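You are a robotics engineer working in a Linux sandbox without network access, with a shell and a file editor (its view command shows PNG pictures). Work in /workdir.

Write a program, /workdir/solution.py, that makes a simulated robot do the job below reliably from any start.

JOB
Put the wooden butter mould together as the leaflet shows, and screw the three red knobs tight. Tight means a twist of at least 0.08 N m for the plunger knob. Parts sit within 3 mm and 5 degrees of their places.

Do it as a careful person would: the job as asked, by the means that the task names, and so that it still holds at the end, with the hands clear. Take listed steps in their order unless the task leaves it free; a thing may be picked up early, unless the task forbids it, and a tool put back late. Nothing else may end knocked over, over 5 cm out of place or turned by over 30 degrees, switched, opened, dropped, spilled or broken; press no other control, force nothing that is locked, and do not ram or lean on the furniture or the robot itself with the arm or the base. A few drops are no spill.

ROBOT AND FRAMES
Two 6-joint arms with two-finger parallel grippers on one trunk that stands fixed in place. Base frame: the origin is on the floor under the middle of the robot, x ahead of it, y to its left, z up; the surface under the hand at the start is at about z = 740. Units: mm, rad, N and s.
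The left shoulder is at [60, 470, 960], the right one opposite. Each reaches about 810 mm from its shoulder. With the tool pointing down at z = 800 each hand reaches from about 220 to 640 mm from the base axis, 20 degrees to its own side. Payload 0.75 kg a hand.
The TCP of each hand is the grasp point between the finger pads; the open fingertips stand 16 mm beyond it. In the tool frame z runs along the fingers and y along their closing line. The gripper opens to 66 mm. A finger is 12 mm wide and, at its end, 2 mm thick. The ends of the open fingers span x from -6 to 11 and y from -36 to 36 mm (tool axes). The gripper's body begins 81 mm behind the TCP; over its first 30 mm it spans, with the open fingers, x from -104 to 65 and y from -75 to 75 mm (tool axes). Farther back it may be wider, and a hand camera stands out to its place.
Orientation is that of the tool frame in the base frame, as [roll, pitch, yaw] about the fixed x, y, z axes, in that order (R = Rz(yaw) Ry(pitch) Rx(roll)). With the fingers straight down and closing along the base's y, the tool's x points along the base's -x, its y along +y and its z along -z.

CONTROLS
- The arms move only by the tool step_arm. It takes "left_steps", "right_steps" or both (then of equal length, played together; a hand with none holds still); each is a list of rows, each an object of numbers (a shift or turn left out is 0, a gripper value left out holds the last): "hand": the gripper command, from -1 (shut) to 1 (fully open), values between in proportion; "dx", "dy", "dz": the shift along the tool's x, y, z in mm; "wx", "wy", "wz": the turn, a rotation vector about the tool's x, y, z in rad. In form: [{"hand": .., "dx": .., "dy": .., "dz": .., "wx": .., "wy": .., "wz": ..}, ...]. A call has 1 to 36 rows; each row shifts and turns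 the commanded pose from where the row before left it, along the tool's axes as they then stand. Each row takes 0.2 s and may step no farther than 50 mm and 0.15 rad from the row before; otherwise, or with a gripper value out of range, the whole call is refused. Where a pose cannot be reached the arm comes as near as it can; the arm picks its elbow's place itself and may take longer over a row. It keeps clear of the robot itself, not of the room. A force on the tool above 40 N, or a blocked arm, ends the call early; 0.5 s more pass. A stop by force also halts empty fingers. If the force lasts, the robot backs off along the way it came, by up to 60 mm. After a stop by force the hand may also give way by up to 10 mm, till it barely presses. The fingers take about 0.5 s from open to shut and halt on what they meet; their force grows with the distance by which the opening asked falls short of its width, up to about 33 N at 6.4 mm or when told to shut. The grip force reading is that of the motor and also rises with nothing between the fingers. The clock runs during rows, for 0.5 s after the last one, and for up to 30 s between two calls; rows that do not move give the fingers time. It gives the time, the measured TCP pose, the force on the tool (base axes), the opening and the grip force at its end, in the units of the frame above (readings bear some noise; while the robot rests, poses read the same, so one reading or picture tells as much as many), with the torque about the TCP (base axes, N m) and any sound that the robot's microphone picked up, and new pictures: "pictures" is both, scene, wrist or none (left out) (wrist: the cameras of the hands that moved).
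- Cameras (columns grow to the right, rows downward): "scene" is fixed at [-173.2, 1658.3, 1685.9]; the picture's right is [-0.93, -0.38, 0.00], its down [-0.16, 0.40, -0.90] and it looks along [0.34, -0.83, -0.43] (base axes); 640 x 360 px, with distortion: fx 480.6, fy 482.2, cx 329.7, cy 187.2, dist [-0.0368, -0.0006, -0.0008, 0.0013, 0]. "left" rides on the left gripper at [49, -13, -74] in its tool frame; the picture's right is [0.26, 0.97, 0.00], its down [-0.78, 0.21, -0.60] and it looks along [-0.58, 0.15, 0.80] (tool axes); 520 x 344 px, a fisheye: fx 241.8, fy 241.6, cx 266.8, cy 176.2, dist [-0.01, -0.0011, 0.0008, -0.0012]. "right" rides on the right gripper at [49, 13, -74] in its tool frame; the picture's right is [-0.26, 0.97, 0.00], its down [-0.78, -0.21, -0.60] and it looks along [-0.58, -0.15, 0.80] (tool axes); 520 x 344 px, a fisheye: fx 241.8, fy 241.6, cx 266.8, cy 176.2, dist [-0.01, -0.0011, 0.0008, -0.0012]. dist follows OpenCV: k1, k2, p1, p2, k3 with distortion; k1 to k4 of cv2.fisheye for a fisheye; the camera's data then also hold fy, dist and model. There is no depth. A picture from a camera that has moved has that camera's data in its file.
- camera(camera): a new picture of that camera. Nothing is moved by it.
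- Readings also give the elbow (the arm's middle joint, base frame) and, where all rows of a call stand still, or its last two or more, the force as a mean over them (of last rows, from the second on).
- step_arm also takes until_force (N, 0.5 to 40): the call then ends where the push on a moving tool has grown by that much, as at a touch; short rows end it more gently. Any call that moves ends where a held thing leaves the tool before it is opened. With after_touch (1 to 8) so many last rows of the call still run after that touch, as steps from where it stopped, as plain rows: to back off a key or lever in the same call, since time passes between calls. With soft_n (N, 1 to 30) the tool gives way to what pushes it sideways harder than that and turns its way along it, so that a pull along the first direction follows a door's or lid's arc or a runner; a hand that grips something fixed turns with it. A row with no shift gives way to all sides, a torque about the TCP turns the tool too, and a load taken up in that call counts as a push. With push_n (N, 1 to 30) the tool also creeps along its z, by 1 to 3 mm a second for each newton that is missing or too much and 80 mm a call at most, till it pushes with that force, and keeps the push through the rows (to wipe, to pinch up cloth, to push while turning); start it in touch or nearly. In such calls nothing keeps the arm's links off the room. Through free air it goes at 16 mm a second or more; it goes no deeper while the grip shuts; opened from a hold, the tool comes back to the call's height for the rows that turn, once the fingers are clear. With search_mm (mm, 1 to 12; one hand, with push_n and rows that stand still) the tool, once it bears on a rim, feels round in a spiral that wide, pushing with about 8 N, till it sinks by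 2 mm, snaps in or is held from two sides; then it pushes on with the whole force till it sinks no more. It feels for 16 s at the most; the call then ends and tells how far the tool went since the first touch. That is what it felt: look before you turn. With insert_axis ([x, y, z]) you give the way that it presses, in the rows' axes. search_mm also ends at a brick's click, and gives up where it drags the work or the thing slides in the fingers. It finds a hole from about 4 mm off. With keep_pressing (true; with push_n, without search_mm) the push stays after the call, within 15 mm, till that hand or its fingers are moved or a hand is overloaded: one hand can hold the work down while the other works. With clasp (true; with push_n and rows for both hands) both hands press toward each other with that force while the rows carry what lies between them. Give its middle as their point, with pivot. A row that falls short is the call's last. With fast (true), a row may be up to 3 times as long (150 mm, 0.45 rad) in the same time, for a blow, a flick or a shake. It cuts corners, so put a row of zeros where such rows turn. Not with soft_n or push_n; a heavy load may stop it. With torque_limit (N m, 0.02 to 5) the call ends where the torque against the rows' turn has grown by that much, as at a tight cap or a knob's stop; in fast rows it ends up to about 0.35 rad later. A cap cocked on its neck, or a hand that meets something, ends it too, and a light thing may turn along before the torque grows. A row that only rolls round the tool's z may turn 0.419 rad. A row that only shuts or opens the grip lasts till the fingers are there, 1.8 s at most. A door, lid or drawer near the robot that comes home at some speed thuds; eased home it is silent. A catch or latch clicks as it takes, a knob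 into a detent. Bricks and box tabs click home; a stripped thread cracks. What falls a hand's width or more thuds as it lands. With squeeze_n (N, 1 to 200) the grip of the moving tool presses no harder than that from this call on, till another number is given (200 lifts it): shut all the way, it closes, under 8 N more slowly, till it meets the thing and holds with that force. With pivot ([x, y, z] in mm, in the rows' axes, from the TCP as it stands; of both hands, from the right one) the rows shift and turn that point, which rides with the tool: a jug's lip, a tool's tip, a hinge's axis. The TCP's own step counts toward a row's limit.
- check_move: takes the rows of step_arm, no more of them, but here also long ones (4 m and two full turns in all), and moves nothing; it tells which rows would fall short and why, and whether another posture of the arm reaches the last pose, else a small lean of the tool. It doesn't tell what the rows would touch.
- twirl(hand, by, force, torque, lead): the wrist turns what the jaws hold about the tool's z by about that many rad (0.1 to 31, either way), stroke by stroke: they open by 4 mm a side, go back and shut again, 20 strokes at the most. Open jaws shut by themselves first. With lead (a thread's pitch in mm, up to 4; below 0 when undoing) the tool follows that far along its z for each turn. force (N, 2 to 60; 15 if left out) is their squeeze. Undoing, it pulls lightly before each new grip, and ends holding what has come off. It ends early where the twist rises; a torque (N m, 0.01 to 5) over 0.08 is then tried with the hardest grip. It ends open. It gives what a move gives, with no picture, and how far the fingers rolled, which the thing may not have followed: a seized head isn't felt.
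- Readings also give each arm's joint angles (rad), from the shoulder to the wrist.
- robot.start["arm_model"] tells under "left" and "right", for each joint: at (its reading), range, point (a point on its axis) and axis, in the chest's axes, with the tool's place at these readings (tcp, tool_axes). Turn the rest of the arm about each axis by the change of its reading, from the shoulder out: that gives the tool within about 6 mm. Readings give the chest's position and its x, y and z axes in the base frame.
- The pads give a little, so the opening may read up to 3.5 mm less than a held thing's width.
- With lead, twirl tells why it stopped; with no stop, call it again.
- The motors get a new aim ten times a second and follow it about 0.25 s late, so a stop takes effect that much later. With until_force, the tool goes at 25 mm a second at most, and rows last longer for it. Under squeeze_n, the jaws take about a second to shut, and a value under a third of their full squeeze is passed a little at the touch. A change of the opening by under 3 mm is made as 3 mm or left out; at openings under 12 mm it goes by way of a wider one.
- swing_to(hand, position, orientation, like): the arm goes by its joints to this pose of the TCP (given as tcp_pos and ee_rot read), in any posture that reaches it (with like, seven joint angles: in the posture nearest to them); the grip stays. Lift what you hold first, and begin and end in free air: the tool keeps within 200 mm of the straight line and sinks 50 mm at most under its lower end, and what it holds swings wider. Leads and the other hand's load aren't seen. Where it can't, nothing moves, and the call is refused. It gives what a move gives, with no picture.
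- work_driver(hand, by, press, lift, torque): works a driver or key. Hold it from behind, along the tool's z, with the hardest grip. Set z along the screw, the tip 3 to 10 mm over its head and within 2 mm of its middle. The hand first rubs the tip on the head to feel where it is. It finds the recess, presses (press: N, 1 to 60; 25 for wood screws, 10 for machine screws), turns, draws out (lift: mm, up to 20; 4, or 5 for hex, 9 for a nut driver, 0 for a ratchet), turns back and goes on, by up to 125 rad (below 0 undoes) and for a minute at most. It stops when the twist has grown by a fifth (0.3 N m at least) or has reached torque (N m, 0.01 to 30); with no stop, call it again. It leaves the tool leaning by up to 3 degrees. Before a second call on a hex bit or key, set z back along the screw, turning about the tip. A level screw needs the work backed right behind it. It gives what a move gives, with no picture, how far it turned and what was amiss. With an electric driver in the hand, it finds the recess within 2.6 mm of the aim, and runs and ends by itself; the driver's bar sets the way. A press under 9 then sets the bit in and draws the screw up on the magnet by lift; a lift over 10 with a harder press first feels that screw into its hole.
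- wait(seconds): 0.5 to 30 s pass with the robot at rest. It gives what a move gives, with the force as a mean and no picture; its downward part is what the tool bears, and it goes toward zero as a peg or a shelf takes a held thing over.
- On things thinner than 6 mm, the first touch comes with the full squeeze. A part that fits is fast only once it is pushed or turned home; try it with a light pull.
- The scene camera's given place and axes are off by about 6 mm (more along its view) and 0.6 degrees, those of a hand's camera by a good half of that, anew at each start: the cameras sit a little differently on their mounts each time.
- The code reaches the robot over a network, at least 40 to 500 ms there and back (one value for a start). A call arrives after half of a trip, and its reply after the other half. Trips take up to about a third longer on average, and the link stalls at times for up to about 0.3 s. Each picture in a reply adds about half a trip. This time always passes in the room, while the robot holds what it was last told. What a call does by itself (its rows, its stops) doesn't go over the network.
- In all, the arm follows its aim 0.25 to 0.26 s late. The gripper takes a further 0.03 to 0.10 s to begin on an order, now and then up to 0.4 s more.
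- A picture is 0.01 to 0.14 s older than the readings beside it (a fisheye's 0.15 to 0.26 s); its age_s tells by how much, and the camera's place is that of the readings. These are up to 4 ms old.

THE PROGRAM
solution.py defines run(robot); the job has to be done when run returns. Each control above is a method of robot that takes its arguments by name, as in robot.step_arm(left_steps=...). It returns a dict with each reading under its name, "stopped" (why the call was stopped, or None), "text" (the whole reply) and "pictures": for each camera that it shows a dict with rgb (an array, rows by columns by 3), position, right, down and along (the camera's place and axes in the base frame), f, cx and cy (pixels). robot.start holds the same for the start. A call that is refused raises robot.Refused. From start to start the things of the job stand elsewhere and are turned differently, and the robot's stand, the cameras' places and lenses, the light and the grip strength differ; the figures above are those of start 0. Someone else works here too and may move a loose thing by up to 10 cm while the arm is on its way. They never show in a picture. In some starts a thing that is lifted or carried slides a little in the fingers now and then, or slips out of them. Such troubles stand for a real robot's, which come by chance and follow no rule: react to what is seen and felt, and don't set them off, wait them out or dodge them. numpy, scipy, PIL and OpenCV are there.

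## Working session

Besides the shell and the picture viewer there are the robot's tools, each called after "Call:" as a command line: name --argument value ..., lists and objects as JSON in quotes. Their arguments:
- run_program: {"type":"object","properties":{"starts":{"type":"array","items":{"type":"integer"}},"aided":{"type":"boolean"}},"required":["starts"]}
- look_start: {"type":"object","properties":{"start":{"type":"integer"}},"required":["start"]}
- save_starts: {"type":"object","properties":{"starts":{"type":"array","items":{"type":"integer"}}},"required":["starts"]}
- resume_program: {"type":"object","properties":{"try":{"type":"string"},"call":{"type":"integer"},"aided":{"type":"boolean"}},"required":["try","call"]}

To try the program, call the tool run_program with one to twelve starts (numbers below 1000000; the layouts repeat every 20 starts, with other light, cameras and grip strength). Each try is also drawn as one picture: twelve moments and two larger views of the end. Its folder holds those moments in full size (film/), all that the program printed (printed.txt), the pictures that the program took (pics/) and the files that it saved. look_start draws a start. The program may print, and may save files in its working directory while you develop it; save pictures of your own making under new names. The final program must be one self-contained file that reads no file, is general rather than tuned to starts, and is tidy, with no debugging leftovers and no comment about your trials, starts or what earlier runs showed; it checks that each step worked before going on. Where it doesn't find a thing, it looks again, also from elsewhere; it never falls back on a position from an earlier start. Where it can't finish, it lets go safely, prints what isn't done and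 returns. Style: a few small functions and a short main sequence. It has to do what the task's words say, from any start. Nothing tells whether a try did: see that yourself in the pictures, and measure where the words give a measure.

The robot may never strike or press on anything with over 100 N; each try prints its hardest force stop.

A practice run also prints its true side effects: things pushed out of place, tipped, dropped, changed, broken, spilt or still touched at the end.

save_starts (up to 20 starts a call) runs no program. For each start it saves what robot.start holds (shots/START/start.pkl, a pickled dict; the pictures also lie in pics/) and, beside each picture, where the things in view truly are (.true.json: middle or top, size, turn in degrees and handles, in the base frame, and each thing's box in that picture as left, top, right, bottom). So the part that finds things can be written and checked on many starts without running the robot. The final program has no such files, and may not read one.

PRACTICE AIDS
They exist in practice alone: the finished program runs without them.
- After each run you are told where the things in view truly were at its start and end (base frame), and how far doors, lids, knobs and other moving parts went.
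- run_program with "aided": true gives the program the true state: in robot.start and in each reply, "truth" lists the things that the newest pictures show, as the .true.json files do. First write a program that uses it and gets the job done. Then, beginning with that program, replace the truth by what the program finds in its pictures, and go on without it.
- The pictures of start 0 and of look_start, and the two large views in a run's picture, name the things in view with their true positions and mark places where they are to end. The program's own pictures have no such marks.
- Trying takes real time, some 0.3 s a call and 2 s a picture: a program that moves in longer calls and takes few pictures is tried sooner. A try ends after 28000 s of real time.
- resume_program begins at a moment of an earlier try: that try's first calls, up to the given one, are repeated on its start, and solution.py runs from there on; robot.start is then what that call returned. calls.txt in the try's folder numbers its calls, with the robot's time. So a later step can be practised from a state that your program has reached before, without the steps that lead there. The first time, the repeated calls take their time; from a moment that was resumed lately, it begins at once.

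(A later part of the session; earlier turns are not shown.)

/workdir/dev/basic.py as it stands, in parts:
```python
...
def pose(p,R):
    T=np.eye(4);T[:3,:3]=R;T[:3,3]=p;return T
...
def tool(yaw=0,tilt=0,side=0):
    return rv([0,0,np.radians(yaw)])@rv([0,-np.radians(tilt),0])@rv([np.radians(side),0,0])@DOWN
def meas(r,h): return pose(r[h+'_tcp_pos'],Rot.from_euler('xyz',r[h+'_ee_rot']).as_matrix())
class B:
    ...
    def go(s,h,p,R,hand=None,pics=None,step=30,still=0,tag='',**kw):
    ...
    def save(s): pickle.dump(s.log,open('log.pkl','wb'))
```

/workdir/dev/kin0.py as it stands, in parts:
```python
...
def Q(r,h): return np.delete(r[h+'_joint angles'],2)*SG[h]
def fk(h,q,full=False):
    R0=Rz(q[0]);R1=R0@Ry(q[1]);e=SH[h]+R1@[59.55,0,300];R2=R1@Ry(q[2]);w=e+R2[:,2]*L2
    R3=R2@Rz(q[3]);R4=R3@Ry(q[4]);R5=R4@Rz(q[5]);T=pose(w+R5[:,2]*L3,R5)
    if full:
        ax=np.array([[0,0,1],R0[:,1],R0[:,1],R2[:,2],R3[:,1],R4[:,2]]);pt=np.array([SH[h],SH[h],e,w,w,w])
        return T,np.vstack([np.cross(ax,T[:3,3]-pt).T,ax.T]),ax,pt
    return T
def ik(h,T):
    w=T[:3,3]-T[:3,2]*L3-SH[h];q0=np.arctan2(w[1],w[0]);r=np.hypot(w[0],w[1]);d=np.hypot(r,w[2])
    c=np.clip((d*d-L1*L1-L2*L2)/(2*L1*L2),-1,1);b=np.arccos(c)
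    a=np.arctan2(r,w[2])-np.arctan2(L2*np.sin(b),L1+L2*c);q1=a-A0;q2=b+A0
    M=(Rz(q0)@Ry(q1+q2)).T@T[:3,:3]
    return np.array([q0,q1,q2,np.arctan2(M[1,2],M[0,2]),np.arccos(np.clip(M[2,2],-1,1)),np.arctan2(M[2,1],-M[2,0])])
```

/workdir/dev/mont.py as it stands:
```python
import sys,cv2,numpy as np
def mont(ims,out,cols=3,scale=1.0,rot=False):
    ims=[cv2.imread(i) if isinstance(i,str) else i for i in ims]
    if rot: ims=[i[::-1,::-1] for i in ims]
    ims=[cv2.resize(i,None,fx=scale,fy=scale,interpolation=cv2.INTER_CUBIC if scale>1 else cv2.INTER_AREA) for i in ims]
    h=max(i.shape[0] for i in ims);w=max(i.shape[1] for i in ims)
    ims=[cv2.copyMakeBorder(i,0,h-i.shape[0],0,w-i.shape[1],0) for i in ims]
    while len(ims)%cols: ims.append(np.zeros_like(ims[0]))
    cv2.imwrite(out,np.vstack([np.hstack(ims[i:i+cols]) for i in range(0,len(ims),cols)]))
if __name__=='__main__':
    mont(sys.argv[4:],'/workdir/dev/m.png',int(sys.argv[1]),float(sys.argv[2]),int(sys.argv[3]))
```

View /workdir/dev/m.png

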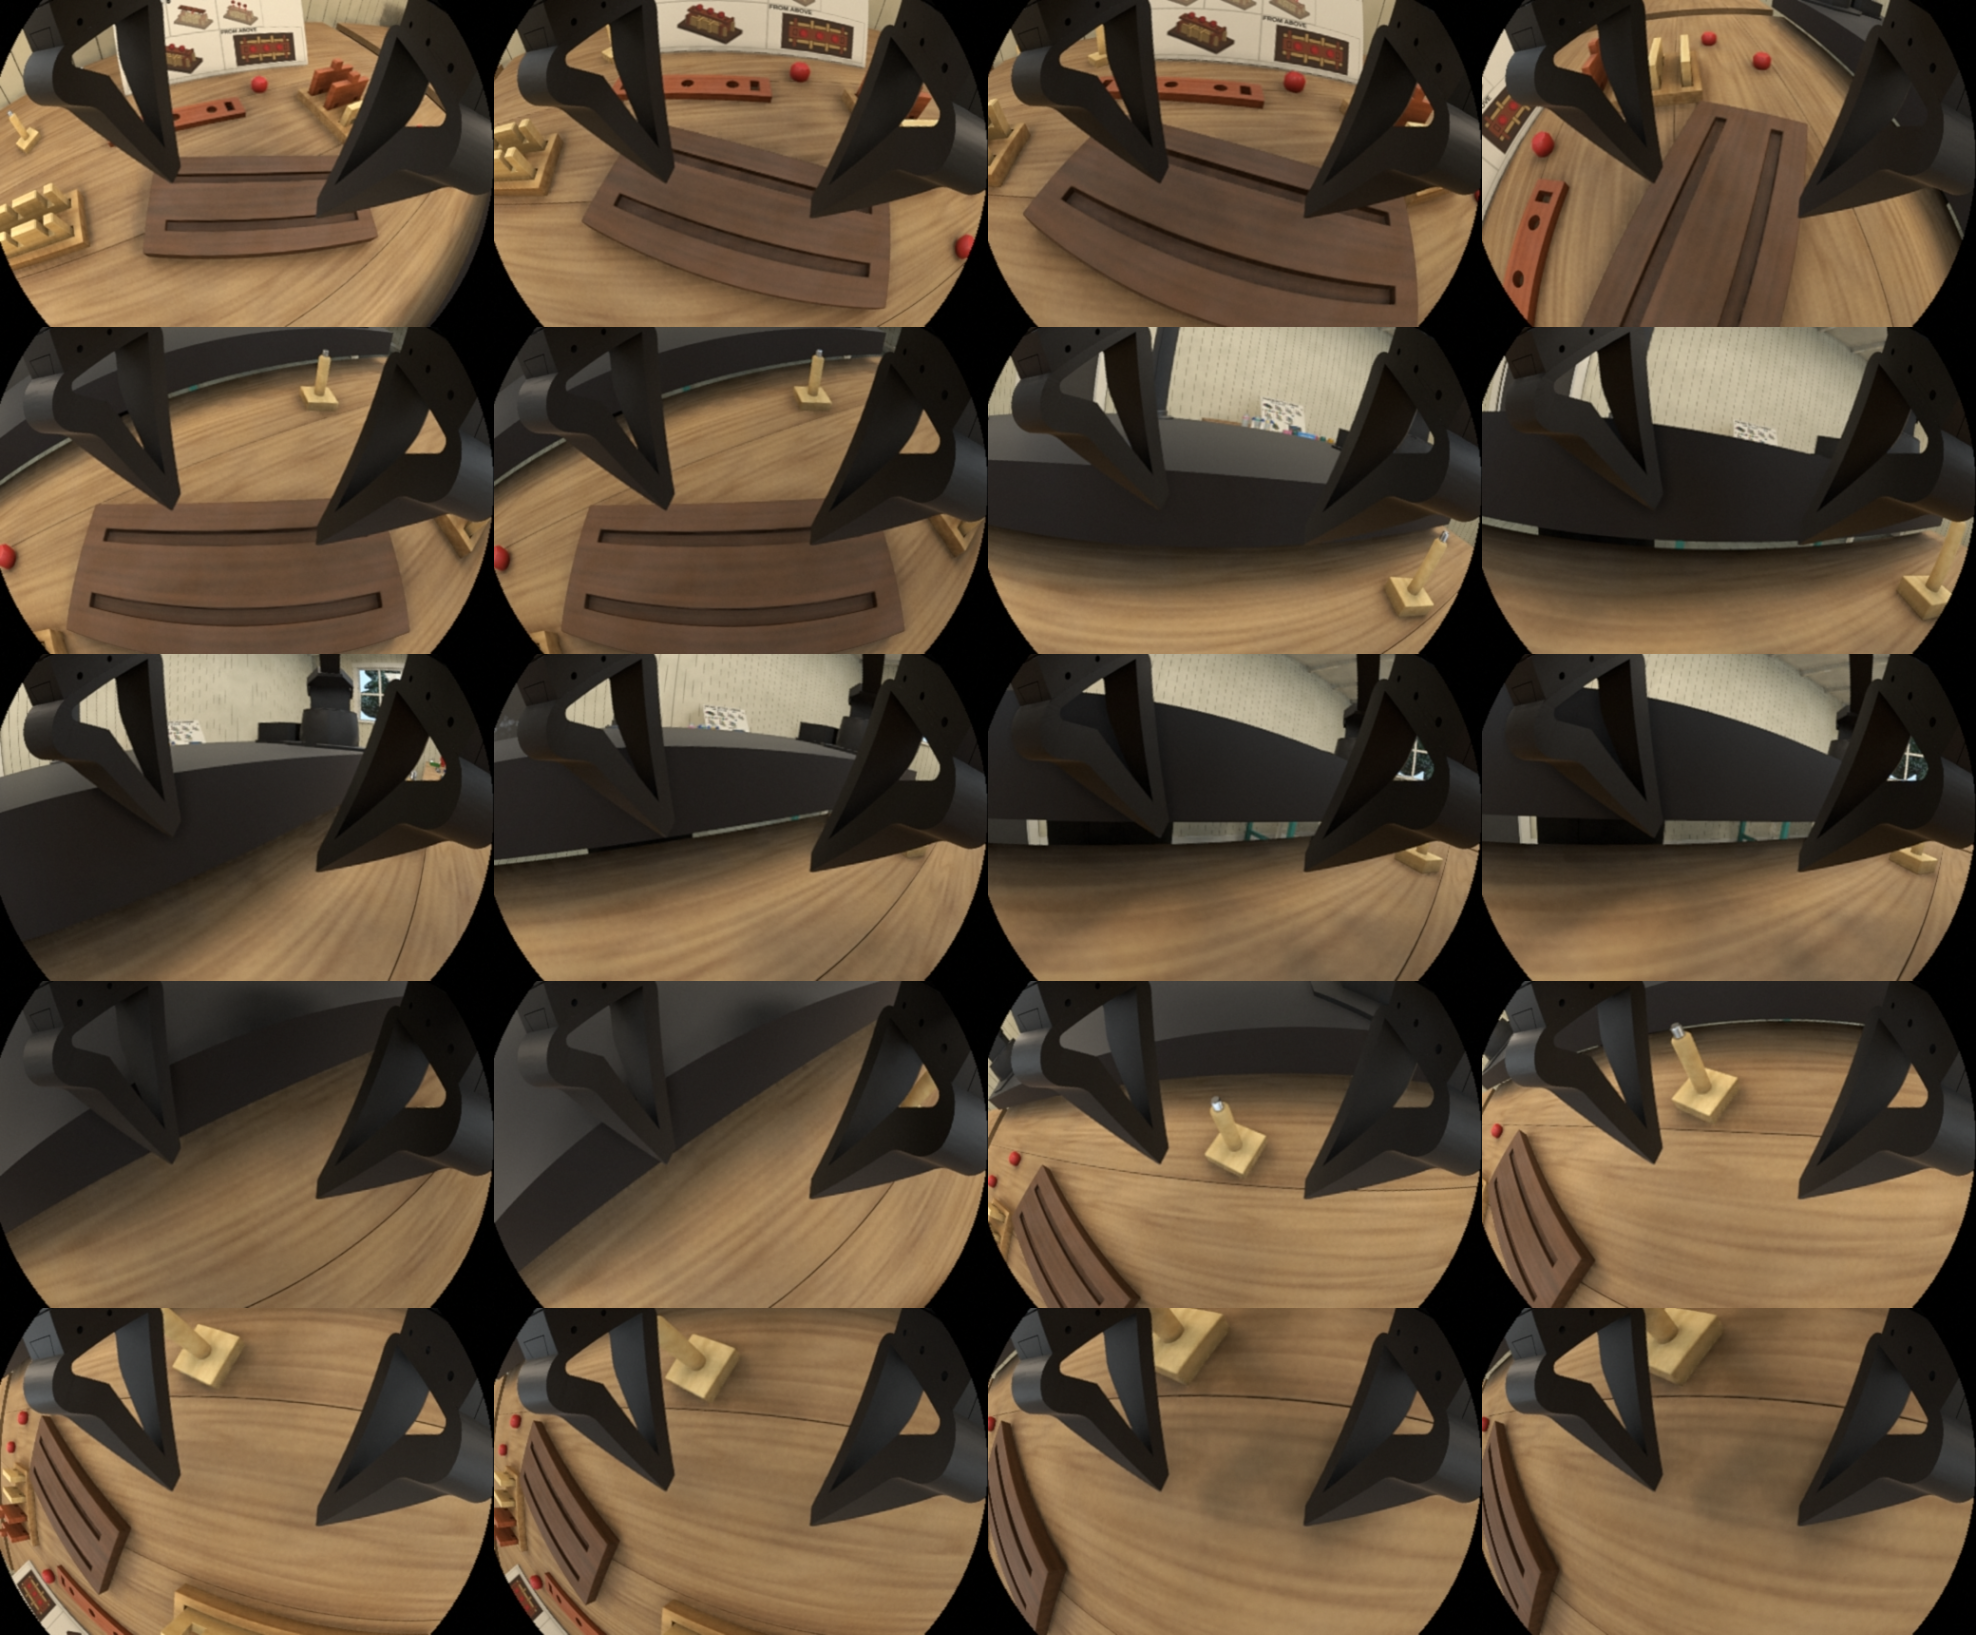

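```bash
cd /workdir; python3 -c "
import pickle
L=pickle.load(open('runs/004_start0/log.pkl','rb'))
print(L[5][3]['text']); print(L[41][3]['stopped']);print(L[41][3].keys()); print(L[48][3]['text'])
"; python3 dev/mont.py 4 0.95 1 $(ls runs/004_start0/pics/*right.png | sed -n '2,17p;24,25p;29,30p')
```

```text
time: 13.7
left_tcp_pos: [439.6, 68.5, 854.6]
left_ee_rot: [-3.14, -0.009, -0.731]
left_ft_force: [-8.9, 10.2, -0.4]
left_ft_torque: [-0.14, -0.08, 0.07]
left_opening: 66.0
left_grasp_force: 0.0
left_joint angles: [0.813, 0.813, 0.0, 0.988, -0.002, 1.332, -3.06]
left_elbow: [238.0, 282.0, 1123.1]
left hand out of reach, approached as far as the arm can: row 15 (row 15: joint 6 at its end (1 is at the shoulder); short by 1.0 mm and 0.14 rad)
right_tcp_pos: [376.5, -262.5, 1042.3]
right_ee_rot: [-3.133, -0.012, -3.14]
right_ft_force: [-1.0, -0.3, -0.7]
right_ft_torque: [0.13, -0.12, 0.02]
right_opening: 66.0
right_grasp_force: 0.1
right_joint angles: [0.581, 0.075, 0.0, 1.538, -0.002, 1.545, 0.578]
right_elbow: [128.1, -425.0, 1255.1]
left joints allow a turn about the tool's z of: [0.0, -6.109]
chest position: [0.1, 0.1, 960.1]
chest axes: [[1.0, 0.0, 0.0], [0.0, 1.0, 0.0], [0.0, 0.0, 1.0]]
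stopped in row 3 (left hand): the force on the tool passed its limit at 77 N (the readings are from after the stop); the commanded pose is now the measured one
dict_keys(['stopped', 'text', 'time', 'left_tcp_pos', 'left_ee_rot', 'left_ft_force', 'left_ft_torque', 'left_opening', 'left_grasp_force', 'left_joint angles', 'left_elbow', 'right_tcp_pos', 'right_ee_rot', 'right_ft_force', 'right_ft_torque', 'right_opening', 'right_grasp_force', 'right_joint angles', 'right_elbow', "left joints allow a turn about the tool's z of", 'chest position', 'chest axes', 'stops so far', 'stopped in row 3 (left hand)', 'truth', 'pictures'])
time: 104.7
left_tcp_pos: [352.5, 344.6, 803.5]
left_ee_rot: [2.985, -0.502, -0.05]
left_ft_force: [-0.8, -2.0, -5.9]
left_mean force: [-1.4, -1.76, -6.22]
left_ft_torque: [-0.05, -0.16, 0.1]
left_opening: 66.0
left_grasp_force: 0.1
left_joint angles: [0.422, 0.124, 0.0, 2.599, 0.264, -0.11, -3.079]
left_elbow: [148.1, 430.9, 1249.9]
right_tcp_pos: [458.0, -195.6, 810.6]
right_ee_rot: [-3.128, 0.009, -1.569]
right_ft_force: [2.3, 0.2, 0.5]
right_mean force: [1.86, 1.49, 0.29]
right_ft_torque: [-0.15, 0.14, 0.01]
right_opening: 39.8
right_grasp_force: 0.2
right_joint angles: [0.604, 0.628, 0.0, 1.492, -0.002, 1.004, -0.967]
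right_elbow: [245.0, -341.9, 1167.9]
right joints allow a turn about the tool's z of: [4.014, -2.094]
chest position: [0.1, 0.1, 960.1]
chest axes: [[1.0, 0.0, 0.0], [0.0, 1.0, 0.0], [0.0, 0.0, 1.0]]
stops so far: 3, the hardest at 84 N
```

View /workdir/dev/m.png

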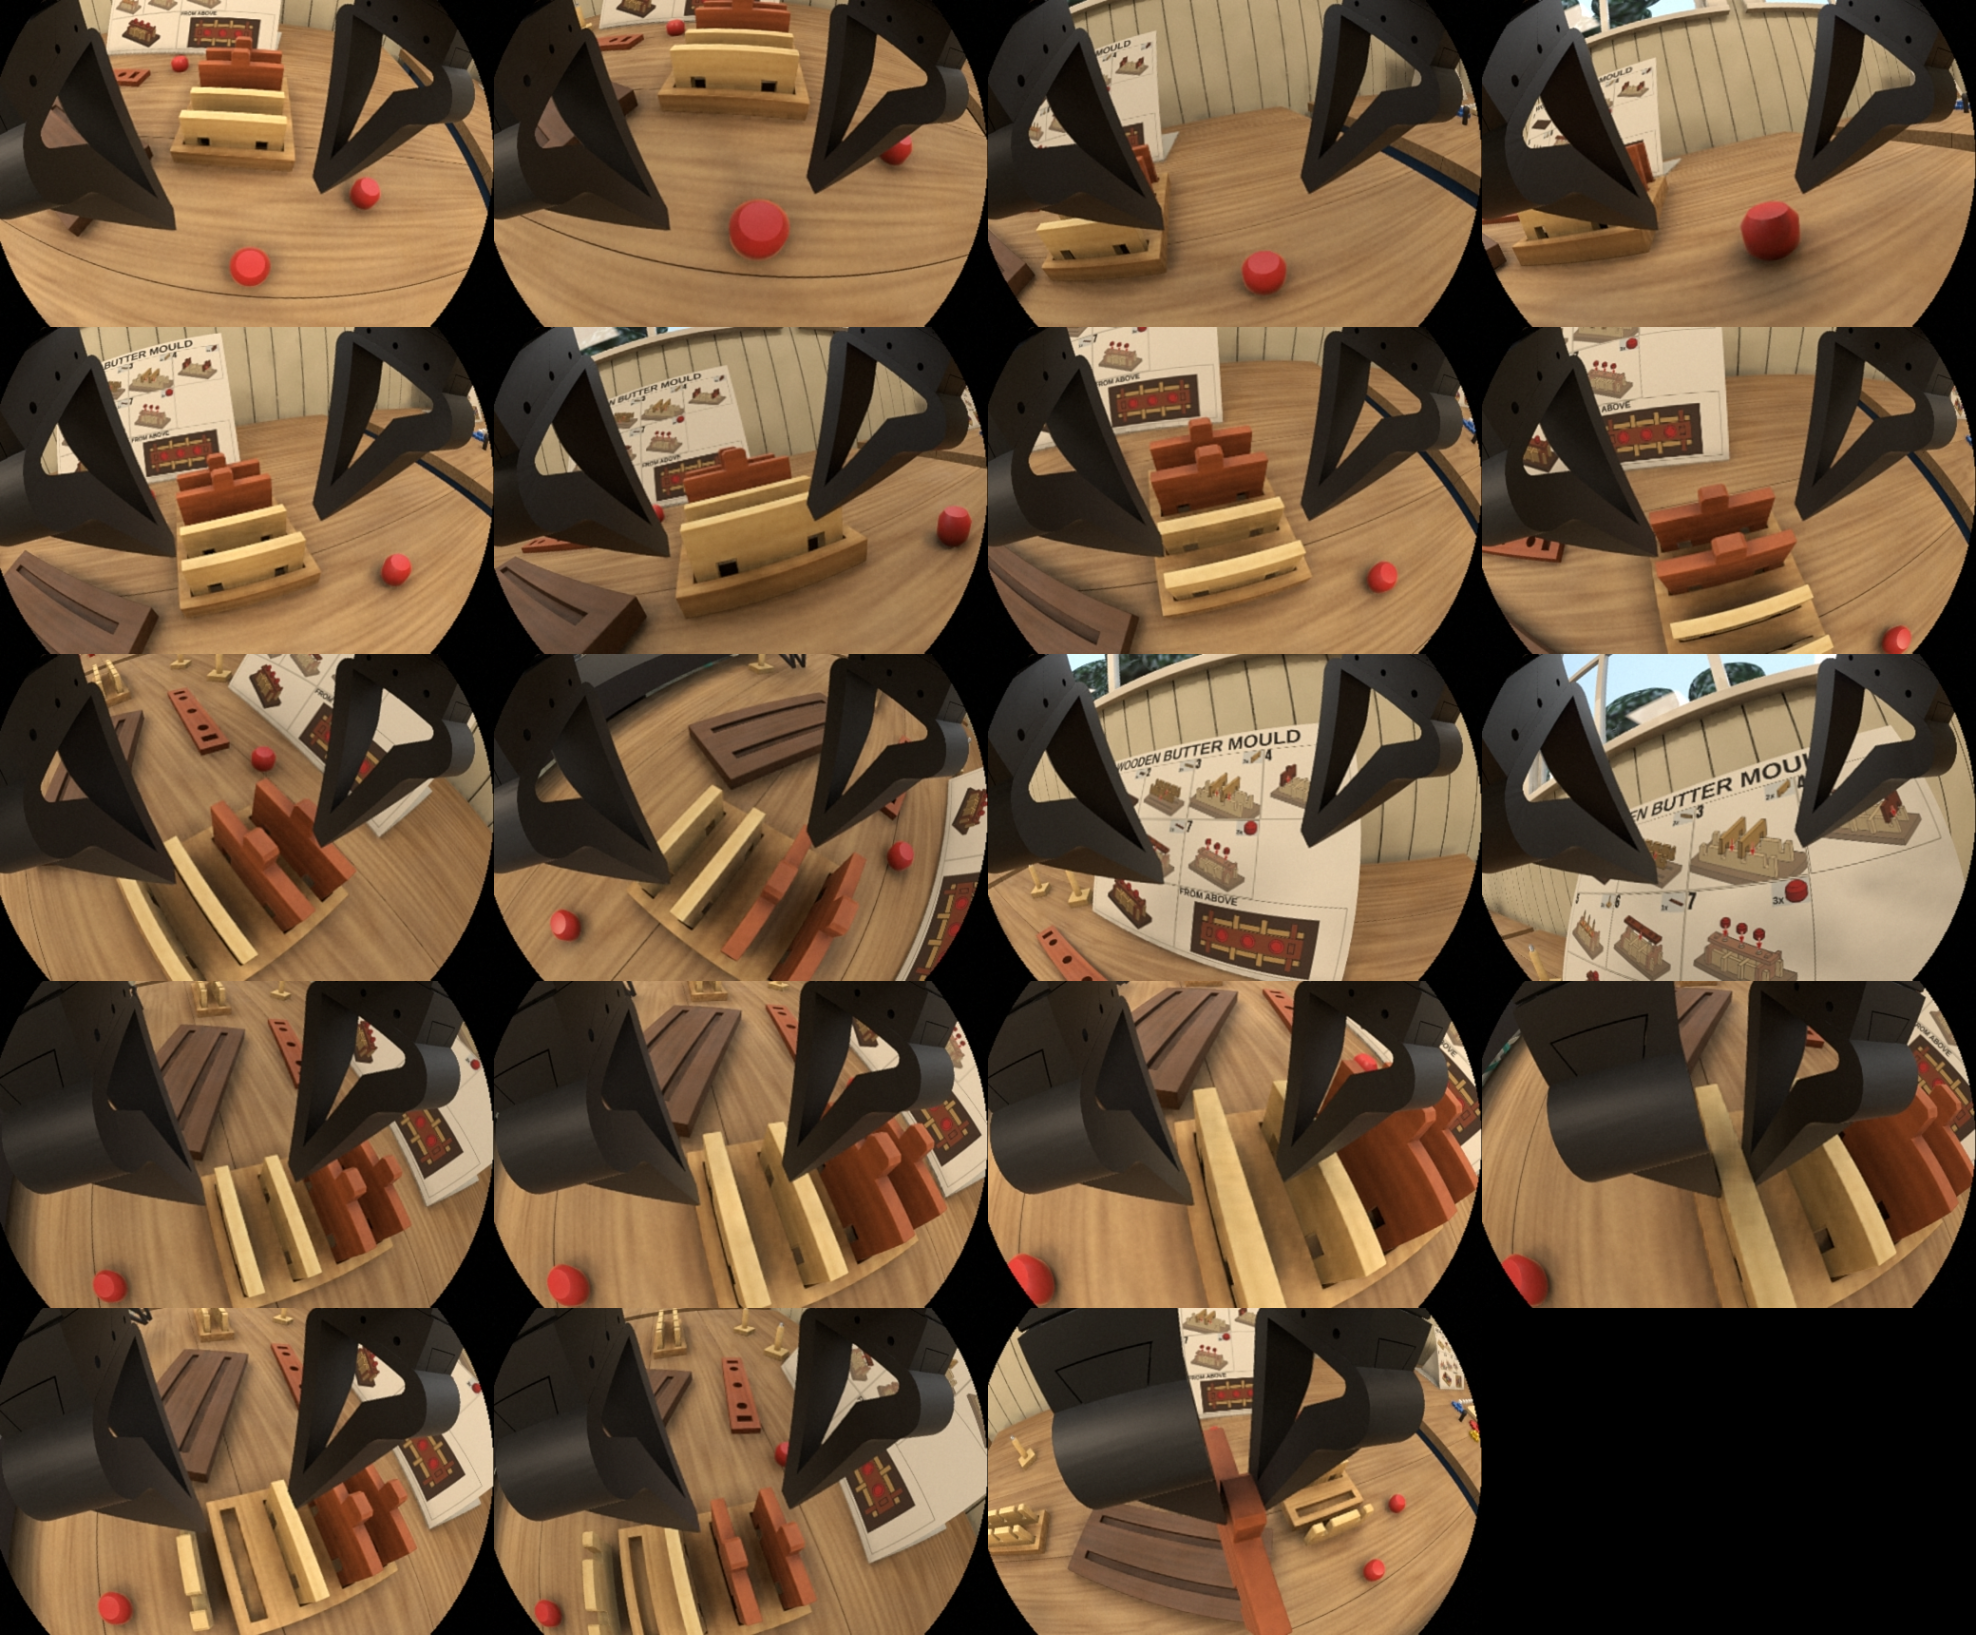

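```bash
cd /workdir/dev; cat > a1.py <<'E'
from kin0 import *
np.set_printoptions(precision=1,suppress=True,linewidth=200)
L=pickle.load(open('../runs/004_start0/log.pkl','rb'))
prev=None
for tag,h,T,r in L[1:]:
    if h!='right':continue
    q=Q(r,h);M=meas(r,h);F,J,_,_=fk(h,q,True);qm=ik(h,M);qc=ik(h,T)
    w=np.r_[r[h+'_ft_force'],np.array(r[h+'_ft_torque'])*1000]
    print('fkerr',F[:3,3]-M[:3,3],'lag',1000*(qc-qm),'dir',np.sign(np.round(qc-prev,2)).astype(int) if prev is not None else '','tau',J.T@w/1000)
    prev=qc
E
python3 a1.py
```

```text
fkerr [-0.1  0.1 -0.3] lag [ -0.3   8.8  13.5   6.2 -11.4  -9.4] dir  tau [-0.4 -1.2 -1.4 -0.2 -0.2 -0. ]
fkerr [-0.3 -0.3 -0.4] lag [ -1.3  15.8  12.3   6.2 -16.8  -4.4] dir [ 1  1  1  0 -1  1] tau [ 0.2 -1.6 -1.9 -0.1 -0.5 -0.1]
fkerr [-0.2 -0.  -0.6] lag [ -9.2 -10.5  10.   -9.  -10.    3.5] dir [-1 -1  1 -1 -1  1] tau [ 0.4 -0.  -2.3 -0.1 -0.8  0.1]
fkerr [ 0.1 -0.2 -0.1] lag [ -1.6  15.9  11.7 -11.4   5.5  13.6] dir [ 1  1  1 -1  1  1] tau [ 0.4 -0.7 -0.9 -0.2  0.3 -0. ]
fkerr [-0.1 -0.1  0. ] lag [ -2.1  12.9 -11.3   9.1   0.9 -14.3] dir [ 1 -1 -1  1  1 -1] tau [-0.5  0.5  2.7  0.2  1.4 -0. ]
fkerr [-0.2  0.2  0.1] lag [ 3.3  6.7 12.2 -0.9 -2.9  7.7] dir [ 1  1  1 -1 -1  1] tau [ 0.2 -1.7 -1.7 -0.3  0.2  0.1]
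fkerr [-0.2  0.5 -0.2] lag [-3.2  5.8 -8.1  6.3  4.3 -5. ] dir [-1  1 -1  1  1 -1] tau [0.4 1.1 3.5 0.1 2.  0. ]
fkerr [0.2 0.4 0.6] lag [-4.7  1.9  0.6  4.7 -1.7 -4.9] dir [-1  1 -1  0  1 -1] tau [ 0.1  2.1  4.1 -0.1  2.7  0. ]
fkerr [ 0.1 -0.1  0.3] lag [ -0.3 -41.2  20.6  -1.4  -8.1  -3.3] dir [-1 -1  1  0 -1 -1] tau [ 0.1 -0.1 -2.3 -0.  -2.1  0. ]
fkerr [0.1 0.2 0.4] lag [  0.2 -33.9   9.6  -1.5  -0.4  -1.2] dir [ 0  0  0  0  0 -1] tau [ 0.3 -1.3 -3.9  0.1 -2.7 -0. ]
fkerr [ 0.1 -0.5  0.4] lag [  2.  -21.    2.9  -2.4 -17.4   8.2] dir [-1 -1 -1  1 -1  1] tau [-0.3  1.8  2.5 -0.1  1.5  0. ]
fkerr [0.1 0.2 0.6] lag [  3.9 -11.   17.5 -19.8 -19.2  22.6] dir [ 1  1 -1 -1 -1  1] tau [-0.6 -0.3  2.  -0.   2.   0. ]
fkerr [-0.2 -0.3  0.1] lag [  2.6 -28.7   9.2   4.    0.3   3. ] dir [ 1 -1  1  1  1 -1] tau [ 0.2 -0.9 -3.5  0.  -2.4  0. ]
fkerr [-0.  -0.3  0.2] lag [ 2.4  8.4  9.7  3.7 -6.2  4.4] dir [ 0  1  1  0 -1  0] tau [-0.3 -1.5 -1.6 -0.2 -0.4 -0. ]
fkerr [0.3 0.4 0.4] lag [ 3.   8.  13.2  3.9 -9.5  4.6] dir [ 0  1  1  0 -1  0] tau [-0.4 -1.5 -1.6 -0.2 -0.4  0. ]
fkerr [ 0.3 -0.2  0.1] lag [ 1.9  5.7 13.4  3.9 -7.3  3.5] dir [0 0 0 0 0 0] tau [-0.1 -2.2 -2.1  0.  -0.6  0. ]
fkerr [ 0.3 -0.4  0.2] lag [ -0.4 -29.8  -9.8   4.2   3.3   1.7] dir [ 0 -1 -1  0  1  0] tau [ 0.1  2.3  1.7 -0.   0.2 -0. ]
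fkerr [-0.4  0.2 -0.6] lag [  1.   10.4 -18.1   9.1   3.8   5. ] dir [ 1  1 -1  0  1  1] tau [-0.1  2.6  4.5  0.   3.1 -0. ]
fkerr [ 0.   0.2 -0.1] lag [  1.6  11.9 -20.7   8.8   2.8   1.9] dir [ 0  0  0  0  0 -1] tau [0.3 2.4 3.  0.1 1.7 0. ]
fkerr [0.1 0.3 0.2] lag [  4.2 -18.8   2.    3.9  -9.6   6.5] dir [-1 -1  1  0 -1 -1] tau [ 0.3 -0.1 -3.2 -0.  -2.2 -0.1]
fkerr [0.2 0.4 0.7] lag [ 5.5 20.5  3.3  3.6 -7.   5.3] dir [ 0  1  1  0 -1  0] tau [ 0.3 -1.4 -1.1  0.1 -0.1 -0. ]
fkerr [0.4 0.1 0.8] lag [ 5.6 20.1  3.7  0.3 -7.5  7.2] dir [0 0 0 0 0 0] tau [-0.5 -0.3 -0.6 -0.2 -0.2 -0. ]
fkerr [ 0.1  0.1 -0.1] lag [  4.1 -17.6 -14.2   0.    1.9   5.7] dir [ 0 -1 -1  0  1  0] tau [0.3 2.4 2.1 0.2 0.4 0. ]
fkerr [-0.1  0.4 -0.3] lag [  4.4  20.9 -14.   -0.7  -0.1   5.3] dir [-1  1 -1  0  1 -1] tau [0.2 1.9 4.  0.1 2.9 0. ]
fkerr [-0.2 -0.7 -0.6] lag [ 5.  22.6 -9.3 -1.2  2.9  5.1] dir [ 0  1  1  0 -1  0] tau [-0.  -1.3 -1.6  0.  -0.7  0. ]
fkerr [-0.3 -0.9 -0.8] lag [ 4.4 22.2 -9.9  0.1  2.1  4.1] dir [0 0 0 0 0 0] tau [ 0.  -1.7 -0.4  0.   0.5 -0. ]
fkerr [-0.3  0.1 -0.6] lag [  4.5 -34.7   5.7  -1.7  -8.6   6. ] dir [ 0 -1 -1  0  1  0] tau [0.1 3.  2.3 0.1 0.6 0. ]
fkerr [-0.1  0.1 -0.3] lag [  2.9  19.3 -20.7   8.2   5.4   9.2] dir [ 1 -1 -1  0  1  1] tau [-0.2  2.3  4.2 -0.1  3.2  0. ]
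```

```bash
cd /workdir; cat > solution.py <<'E'
import sys; sys.path.insert(0,'/workdir/dev')
from kin0 import *
def run(robot):
    b=B(robot);h='right'
    try:
        b.go(h,[450,-150,920],tool(30,0),tag='a')
        for i in range(4): b.go(h,[450,-150,920],tool(30,0),tag='still',still=10)
        q=ik(h,b.cmd[h])
        for j in range(6):
            n=14 if j in(1,2) else 8
            for s in [1]*n+[-1]*2*n+[1]*n:
                q[j]+=s*.005;T=fk(h,q);b.go(h,T[:3,3],T[:3,:3],tag='j%d'%j)
        for i in range(5):
            b.go(h,[450,-150,1020],tool(30,0),tag='up')
            b.go(h,[450,-150,920],tool(30,0),tag='dn')
        for i in range(5):
            b.go(h,[350,-350,1000],tool(-30,20),tag='far')
            b.go(h,[450,-150,920],tool(30,0),tag='back')
        for i in range(3):
          for p in ([450,-150,1020],[450,-150,920]):
            T=pose(p,tool(30,0))
            r=robot.swing_to(hand=h,position=p,orientation=list(Rot.from_matrix(T[:3,:3]).as_euler('xyz')));b.log.append(('swing',h,T,r));b.cmd[h]=T
            b.go(h,p,T[:3,:3],tag='still')
    finally: b.save(); print(' '*3000)
E
cat > dev/a2.py <<'E'
from kin0 import *
import sys,glob
np.set_printoptions(precision=1,suppress=True,linewidth=200)
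L=pickle.load(open(sorted(glob.glob('../runs/*/log.pkl'))[-1],'rb'))
D={}
for tag,h,T,r in L[1:]:
    q=Q(r,h);M=meas(r,h);F,J,_,_=fk(h,q,True);qm=ik(h,M);qc=ik(h,T)
    w=np.r_[r[h+'_ft_force'],np.array(r[h+'_ft_torque'])*1000]
    if tag[0]=='j': D.setdefault(int(tag[1]),[]).append((qc,qm,J.T@w/1000))
    else: print(tag,r['time'],'err',M[:3,3]-T[:3,3],'lag',1000*(qc-qm),'tau',J.T@w/1000)
for j,v in D.items():
    v=np.array(v);print(j,'meas',np.round(1000*(v[:,1,j]-v[0,0,j])+5).astype(int).tolist());print('  tau',np.round(v[::2,2,j],1).tolist(),'others ptp',np.ptp(v[:,1],axis=0)*1000)
E
```

```text
(no output)
```

Call:
run_program --starts '[0]'

```text
start 0: the program ran to its end; ended at 275 s after 277 calls; force stops 0; side effects: none; picture: runs/005_start0/film.png
truly, at the start (base frame, mm): mould base middle [441.0, 52.0, 751.0], turned -115.0 degrees; mould side middle [506.0, 407.0, 776.0], turned -92.0 degrees; mould side middle [548.0, 406.0, 776.0], turned -92.0 degrees; mould divider middle [454.0, -195.0, 772.0], turned -90.0 degrees; mould divider middle [498.0, -195.0, 772.0], turned -90.0 degrees; mould end middle [542.0, -195.0, 788.0], turned -90.0 degrees; mould end middle [586.0, -195.0, 788.0], turned -90.0 degrees; butter plunger middle [776.0, 238.0, 785.0], turned 130.0 degrees; butter plunger middle [744.0, 402.0, 785.0], turned 43.0 degrees; butter plunger middle [265.0, 278.0, 785.0], turned 157.0 degrees; mould yoke middle [636.0, 101.0, 746.0], turned 80.0 degrees; plunger knob middle [325.0, -223.0, 753.0], turned 53.0 degrees; plunger knob middle [404.0, -339.0, 753.0], turned 37.0 degrees; plunger knob middle [654.0, -72.0, 753.0], turned 169.0 degrees; short draining rack middle [520.0, -195.0, 750.0],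 turned -90.0 degrees
truly, at the end (base frame, mm): mould base middle [441.0, 52.0, 751.0], turned -115.0 degrees; mould side middle [506.0, 407.0, 776.0], turned -92.0 degrees; mould side middle [548.0, 406.0, 776.0], turned -92.0 degrees; mould divider middle [454.0, -195.0, 772.0], turned -90.0 degrees; mould divider middle [498.0, -195.0, 772.0], turned -90.0 degrees; mould end middle [542.0, -195.0, 788.0], turned -90.0 degrees; mould end middle [586.0, -195.0, 788.0], turned -90.0 degrees; butter plunger middle [776.0, 238.0, 785.0], turned 130.0 degrees; butter plunger middle [744.0, 402.0, 785.0], turned 43.0 degrees; butter plunger middle [265.0, 278.0, 785.0], turned 157.0 degrees; mould yoke middle [636.0, 101.0, 746.0], turned 80.0 degrees; plunger knob middle [325.0, -223.0, 753.0], turned 53.0 degrees; plunger knob middle [404.0, -339.0, 753.0], turned 37.0 degrees; plunger knob middle [654.0, -72.0, 753.0], turned 169.0 degrees; short draining rack middle [520.0, -195.0, 750.0], turned -90.0 degrees; leaflet middle [824.0, -50.0, 873.0], turned -98.0 degrees
```

```bash
cd /workdir/dev; python3 a2.py; python3 -c "import matplotlib; print(1)"; python3 -c "import numba"; which gcc cc
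```

```text
a 2.0 err [-2.1 -4.1  2.5] lag [  2.7  12.9 -13.6   2.6  -5.8  -6.9] tau [ 0.1  1.5  3.6 -0.   2.5  0. ]
still 4.9 err [-1.2 -3.3  2. ] lag [ 2.6  8.  -6.9  2.6 -7.6 -7. ] tau [-0.1  1.7  3.6 -0.1  2.3 -0. ]
still 7.8 err [-1.2 -3.3  2. ] lag [ 2.6  8.  -6.9  2.6 -7.6 -7. ] tau [0.2 1.2 3.5 0.  2.5 0. ]
still 10.7 err [-1.2 -3.2  2. ] lag [ 2.4  7.8 -6.5  2.6 -7.8 -7.1] tau [-0.3  1.6  3.8 -0.1  2.5  0. ]
still 13.5 err [-1.2 -3.2  2.1] lag [ 2.4  7.8 -6.3  2.6 -8.  -7.1] tau [-0.5  1.5  3.6 -0.2  2.4 -0. ]
up 226.3 err [  0.7   0.4 -18.7] lag [ -1.  -28.7 -14.2   3.2   8.9   1.4] tau [-0.1  2.6  1.9 -0.1  0.3 -0. ]
dn 227.8 err [3.6 1.6 5.8] lag [  0.9  -3.5  25.7   3.1 -13.6   0.3] tau [-0.  -1.8 -2.1 -0.1 -0.8 -0. ]
up 229.2 err [  0.3  -0.3 -19.4] lag [ -0.3 -26.7 -20.    2.9  10.7   2.1] tau [0.3 2.3 1.8 0.1 0.3 0. ]
dn 230.7 err [2.7 0.2 4.8] lag [ 2.   0.3 15.8  2.8 -9.4 -0.5] tau [ 0.1 -1.6 -2.2 -0.1 -1.  -0.1]
up 232.2 err [  1.6   0.7 -14.9] lag [ -0.2 -24.5  -8.4   2.8   9.2   0.2] tau [ 0.2  1.6  2.   0.   0.9 -0. ]
dn 233.7 err [2.8 1.  4.9] lag [ 0.8 -0.4 17.2  3.1 -8.3 -1.8] tau [-0.  -1.3 -1.5 -0.1 -0.5 -0. ]
up 235.1 err [  0.8   0.5 -16. ] lag [ -1.3 -25.6 -10.4   3.9   6.9  -0.8] tau [0.3 2.1 1.9 0.1 0.6 0. ]
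dn 236.6 err [ 1.2 -1.1  1.3] lag [ 1.7  1.2  2.4  4.  -2.2 -2.2] tau [-0.3 -1.5 -2.2 -0.2 -1.   0. ]
up 238.1 err [  1.6  -0.2 -14. ] lag [  1.4 -25.   -4.7   2.3   2.9  -0.3] tau [0.1 2.  2.2 0.  0.9 0. ]
dn 239.5 err [4.2 0.8 8.4] lag [  2.8  -0.8  29.8   3.3 -19.4  -0.8] tau [-0.5 -1.7 -1.6 -0.3 -0.4 -0. ]
far 241.9 err [ 0.9  3.4 -2.5] lag [ -5.9 -12.    3.9  -2.2   4.2  -3.4] tau [ 0.4 -0.1 -2.1 -0.1 -1.4  0. ]
back 244.2 err [ 0.  -2.6  1.3] lag [  2.1   8.1  -9.4   5.    2.5 -10. ] tau [ 0.3  1.4  3.4  0.   2.1 -0. ]
far 246.4 err [ 1.7  4.5 -1.7] lag [ -5.  -14.7  10.   -6.7   2.4   6.8] tau [ 0.5 -0.4 -2.8 -0.1 -1.9  0. ]
back 248.7 err [-0.3 -2.7  1.1] lag [  2.2   9.9 -13.2   4.1   5.7  -5.7] tau [ 0.2  1.4  3.5  0.   2.2 -0. ]
far 251.0 err [ 4.7  3.8 -1.5] lag [  2.  -20.5  15.9  -5.9   6.1  12.2] tau [ 0.8 -0.1 -2.3  0.1 -1.7  0. ]
back 253.2 err [-1.2 -4.6  1.9] lag [  3.   18.8 -25.7   6.5  10.9  -5.4] tau [ 0.   1.4  3.4 -0.   2.1  0. ]
far 255.5 err [ 2.3  4.9 -2.2] lag [ -4.2 -16.1   9.6  -7.5   6.7   5.5] tau [ 0.7 -0.2 -2.2  0.  -1.6  0. ]
back 257.8 err [ 0.3 -1.8  0.6] lag [ -0.5   5.7  -7.8   9.4   4.5 -12.5] tau [0.1 1.4 3.4 0.  2.1 0. ]
far 260.1 err [ 3.3  4.8 -1.8] lag [ -3.5 -18.5  12.9  -5.2   5.7   5.5] tau [ 0.7 -0.2 -2.5 -0.1 -1.7 -0. ]
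back 262.4 err [ 0.1 -3.1  2. ] lag [ 2.6  9.4 -9.4  6.   1.  -5.7] tau [0.1 1.5 3.6 0.  2.2 0. ]
swing 263.6 err [  0.   -0.8 -16.3] lag [  1.1 -20.8 -19.6   0.4   8.9  -0.8] tau [0.3 1.9 2.8 0.  1.5 0. ]
still 264.4 err [  0.   -0.7 -15.2] lag [  0.9 -21.5 -14.7   0.4   4.7  -1. ] tau [ 0.1  1.9  3.2 -0.   1.9  0. ]
swing 265.8 err [ 0.6 -1.1 -1. ] lag [ 3.1 -5.   5.3 -1.8 -7.  -1.5] tau [-0.  -1.5 -1.4 -0.1 -0.3 -0. ]
still 266.7 err [ 0.5 -1.2 -2. ] lag [ 3.2 -5.3  2.3 -1.8 -3.8 -1.5] tau [ 0.1 -1.8 -1.6 -0.1 -0.3 -0. ]
swing 267.9 err [  0.3  -0.7 -20.5] lag [  2.2 -29.3 -19.4  -2.    8.4   0.1] tau [-0.2  2.   2.3 -0.1  1.1  0. ]
still 268.8 err [  0.3  -0.5 -19.5] lag [  1.9 -30.2 -14.4  -2.    4.4  -0.2] tau [-0.2  2.   2.7 -0.1  1.4 -0. ]
swing 270.0 err [ 0.7 -1.1 -1.5] lag [ 2.9 -5.9  5.  -0.8 -6.1 -2. ] tau [-0.2 -1.6 -1.7 -0.1 -0.5  0. ]
still 270.9 err [ 0.4 -1.1 -2.7] lag [ 2.5 -5.9  1.  -0.8 -2.  -2.4] tau [-0.1 -2.  -2.1 -0.1 -0.6  0. ]
swing 272.1 err [  0.1  -0.5 -21.5] lag [  1.4 -30.9 -20.   -1.3   8.5  -0.6] tau [ 0.1  1.4  2.  -0.   1.   0. ]
still 273.0 err [  0.3  -0.5 -20.4] lag [  1.7 -32.  -14.4  -1.3   4.1  -0.3] tau [ 0.3  2.6  2.6  0.   0.9 -0.1]
swing 274.2 err [ 0.3 -1.1 -1.9] lag [ 2.4 -6.5  4.7 -0.9 -7.2 -2.4] tau [ 0.2 -1.4 -1.6  0.1 -0.5 -0. ]
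still 275.1 err [ 0.4 -1.2 -2.9] lag [ 2.7 -7.4  2.8 -0.9 -4.4 -2.1] tau [-0.2 -1.6 -1.8 -0.1 -0.6 -0. ]
0 meas [3, 8, 12, 18, 25, 29, 32, 38, 38, 32, 26, 21, 18, 12, 6, 4, -4, -9, -13, -14, -21, -25, -33, -39, -38, -33, -26, -23, -18, -12, -10, -4]
  tau [0.1, -0.5, -0.0, -0.4, 0.5, 0.5, -0.1, -0.2, 0.5, -0.0, -0.1, -0.2, -0.0, -0.2, -0.3, -0.2] others ptp [77.   7.9 14.1  4.9  6.1  6.3]
1 meas [-2, 4, 10, 16, 22, 27, 30, 36, 38, 47, 51, 51, 57, 63, 64, 64, 64, 65, 65, 64, 64, 65, 61, 57, 52, 50, 44, 39, 37, 25, 23, 16, 14, 9, -1, -1, -4, -13, -19, -22, -27, -33, -33, -33, -33, -34, -34, -33, -34, -30, -27, -22, -20, -13, -9, -3]
  tau [-0.8, -0.2, 1.1, 0.6, -0.1, 0.7, -0.2, 1.4, 2.2, 1.6, 0.2, 1.1, 1.3, 0.7, 1.4, 1.0, 1.6, 0.2, 1.9, 0.9, 1.4, -0.2, -0.5, -0.6, -0.6, 0.1, -1.0, -0.4] others ptp [ 3.4 99.1  9.8  4.9 11.1  4.4]
2 meas [-9, -3, -3, 4, 10, 19, 28, 27, 27, 33, 34, 44, 47, 57, 59, 59, 53, 52, 43, 41, 35, 28, 22, 20, 9, 9, 0, -1, -3, -12, -16, -26, -29, -38, -41, -47, -52, -59, -59, -69, -70, -74, -73, -73, -70, -65, -60, -52, -49, -40, -40, -37, -33, -22, -21, -13]
  tau [0.5, -1.0, -2.0, -2.1, -0.3, -1.3, -0.8, 3.6, 3.7, 3.4, 3.3, 3.4, 3.1, 3.5, 2.8, 3.3, 3.5, 2.3, 3.1, 3.6, 3.2, 1.7, 0.2, -2.3, -0.2, -0.1, -1.8, -1.7] others ptp [  2.5   6.9 132.6   4.7  12.6   2.5]
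3 meas [1, 3, 3, 15, 15, 28, 28, 32, 32, 29, 29, 18, 18, 13, 8, 4, 0, -11, -11, -24, -24, -26, -29, -41, -39, -34, -33, -24, -22, -20, -9, -9]
  tau [-0.0, -0.2, -0.1, -0.2, -0.2, 0.1, 0.1, 0.1, 0.2, -0.0, 0.2, 0.0, 0.0, -0.2, -0.2, 0.0] others ptp [ 1.4  2.8  6.2 72.8  5.9  4.5]
4 meas [7, 7, 19, 18, 18, 35, 34, 36, 36, 36, 30, 31, 28, 27, 15, 15, 10, -2, -2, -5, -16, -17, -19, -23, -25, -25, -24, -23, -19, -9, -3, 2]
  tau [0.8, 0.9, -0.9, -0.2, -0.2, -0.2, 1.7, 0.6, 2.1, 1.6, 0.8, 1.6, 1.1, -0.1, -0.2, 0.8] others ptp [ 1.9  3.8  6.9  7.2 61.8  3.1]
5 meas [1, 1, 1, 18, 23, 23, 27, 38, 38, 30, 28, 26, 26, 12, 12, 5, 3, 3, -12, -12, -18, -27, -30, -36, -39, -38, -38, -16, -17, -12, -12, -7]
  tau [0.1, -0.0, 0.0, -0.0, -0.0, 0.0, 0.0, 0.0, 0.1, -0.0, 0.0, 0.1, 0.0, 0.0, -0.0, -0.0] others ptp [ 1.5  1.8  4.8  4.6  6.9 76.6]
Traceback (most recent call last):
  File "<string>", line 1, in <module>
    import matplotlib; print(1)
    ^^^^^^^^^^^^^^^^^
ModuleNotFoundError: No module named 'matplotlib'
Traceback (most recent call last):
  File "<string>", line 1, in <module>
    import numba
ModuleNotFoundError: No module named 'numba'
which: no gcc in (/usr/local/sbin:/usr/local/bin:/usr/sbin:/usr/bin:/sbin:/bin)
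which: no cc in (/usr/local/sbin:/usr/local/bin:/usr/sbin:/usr/bin:/sbin:/bin)
```

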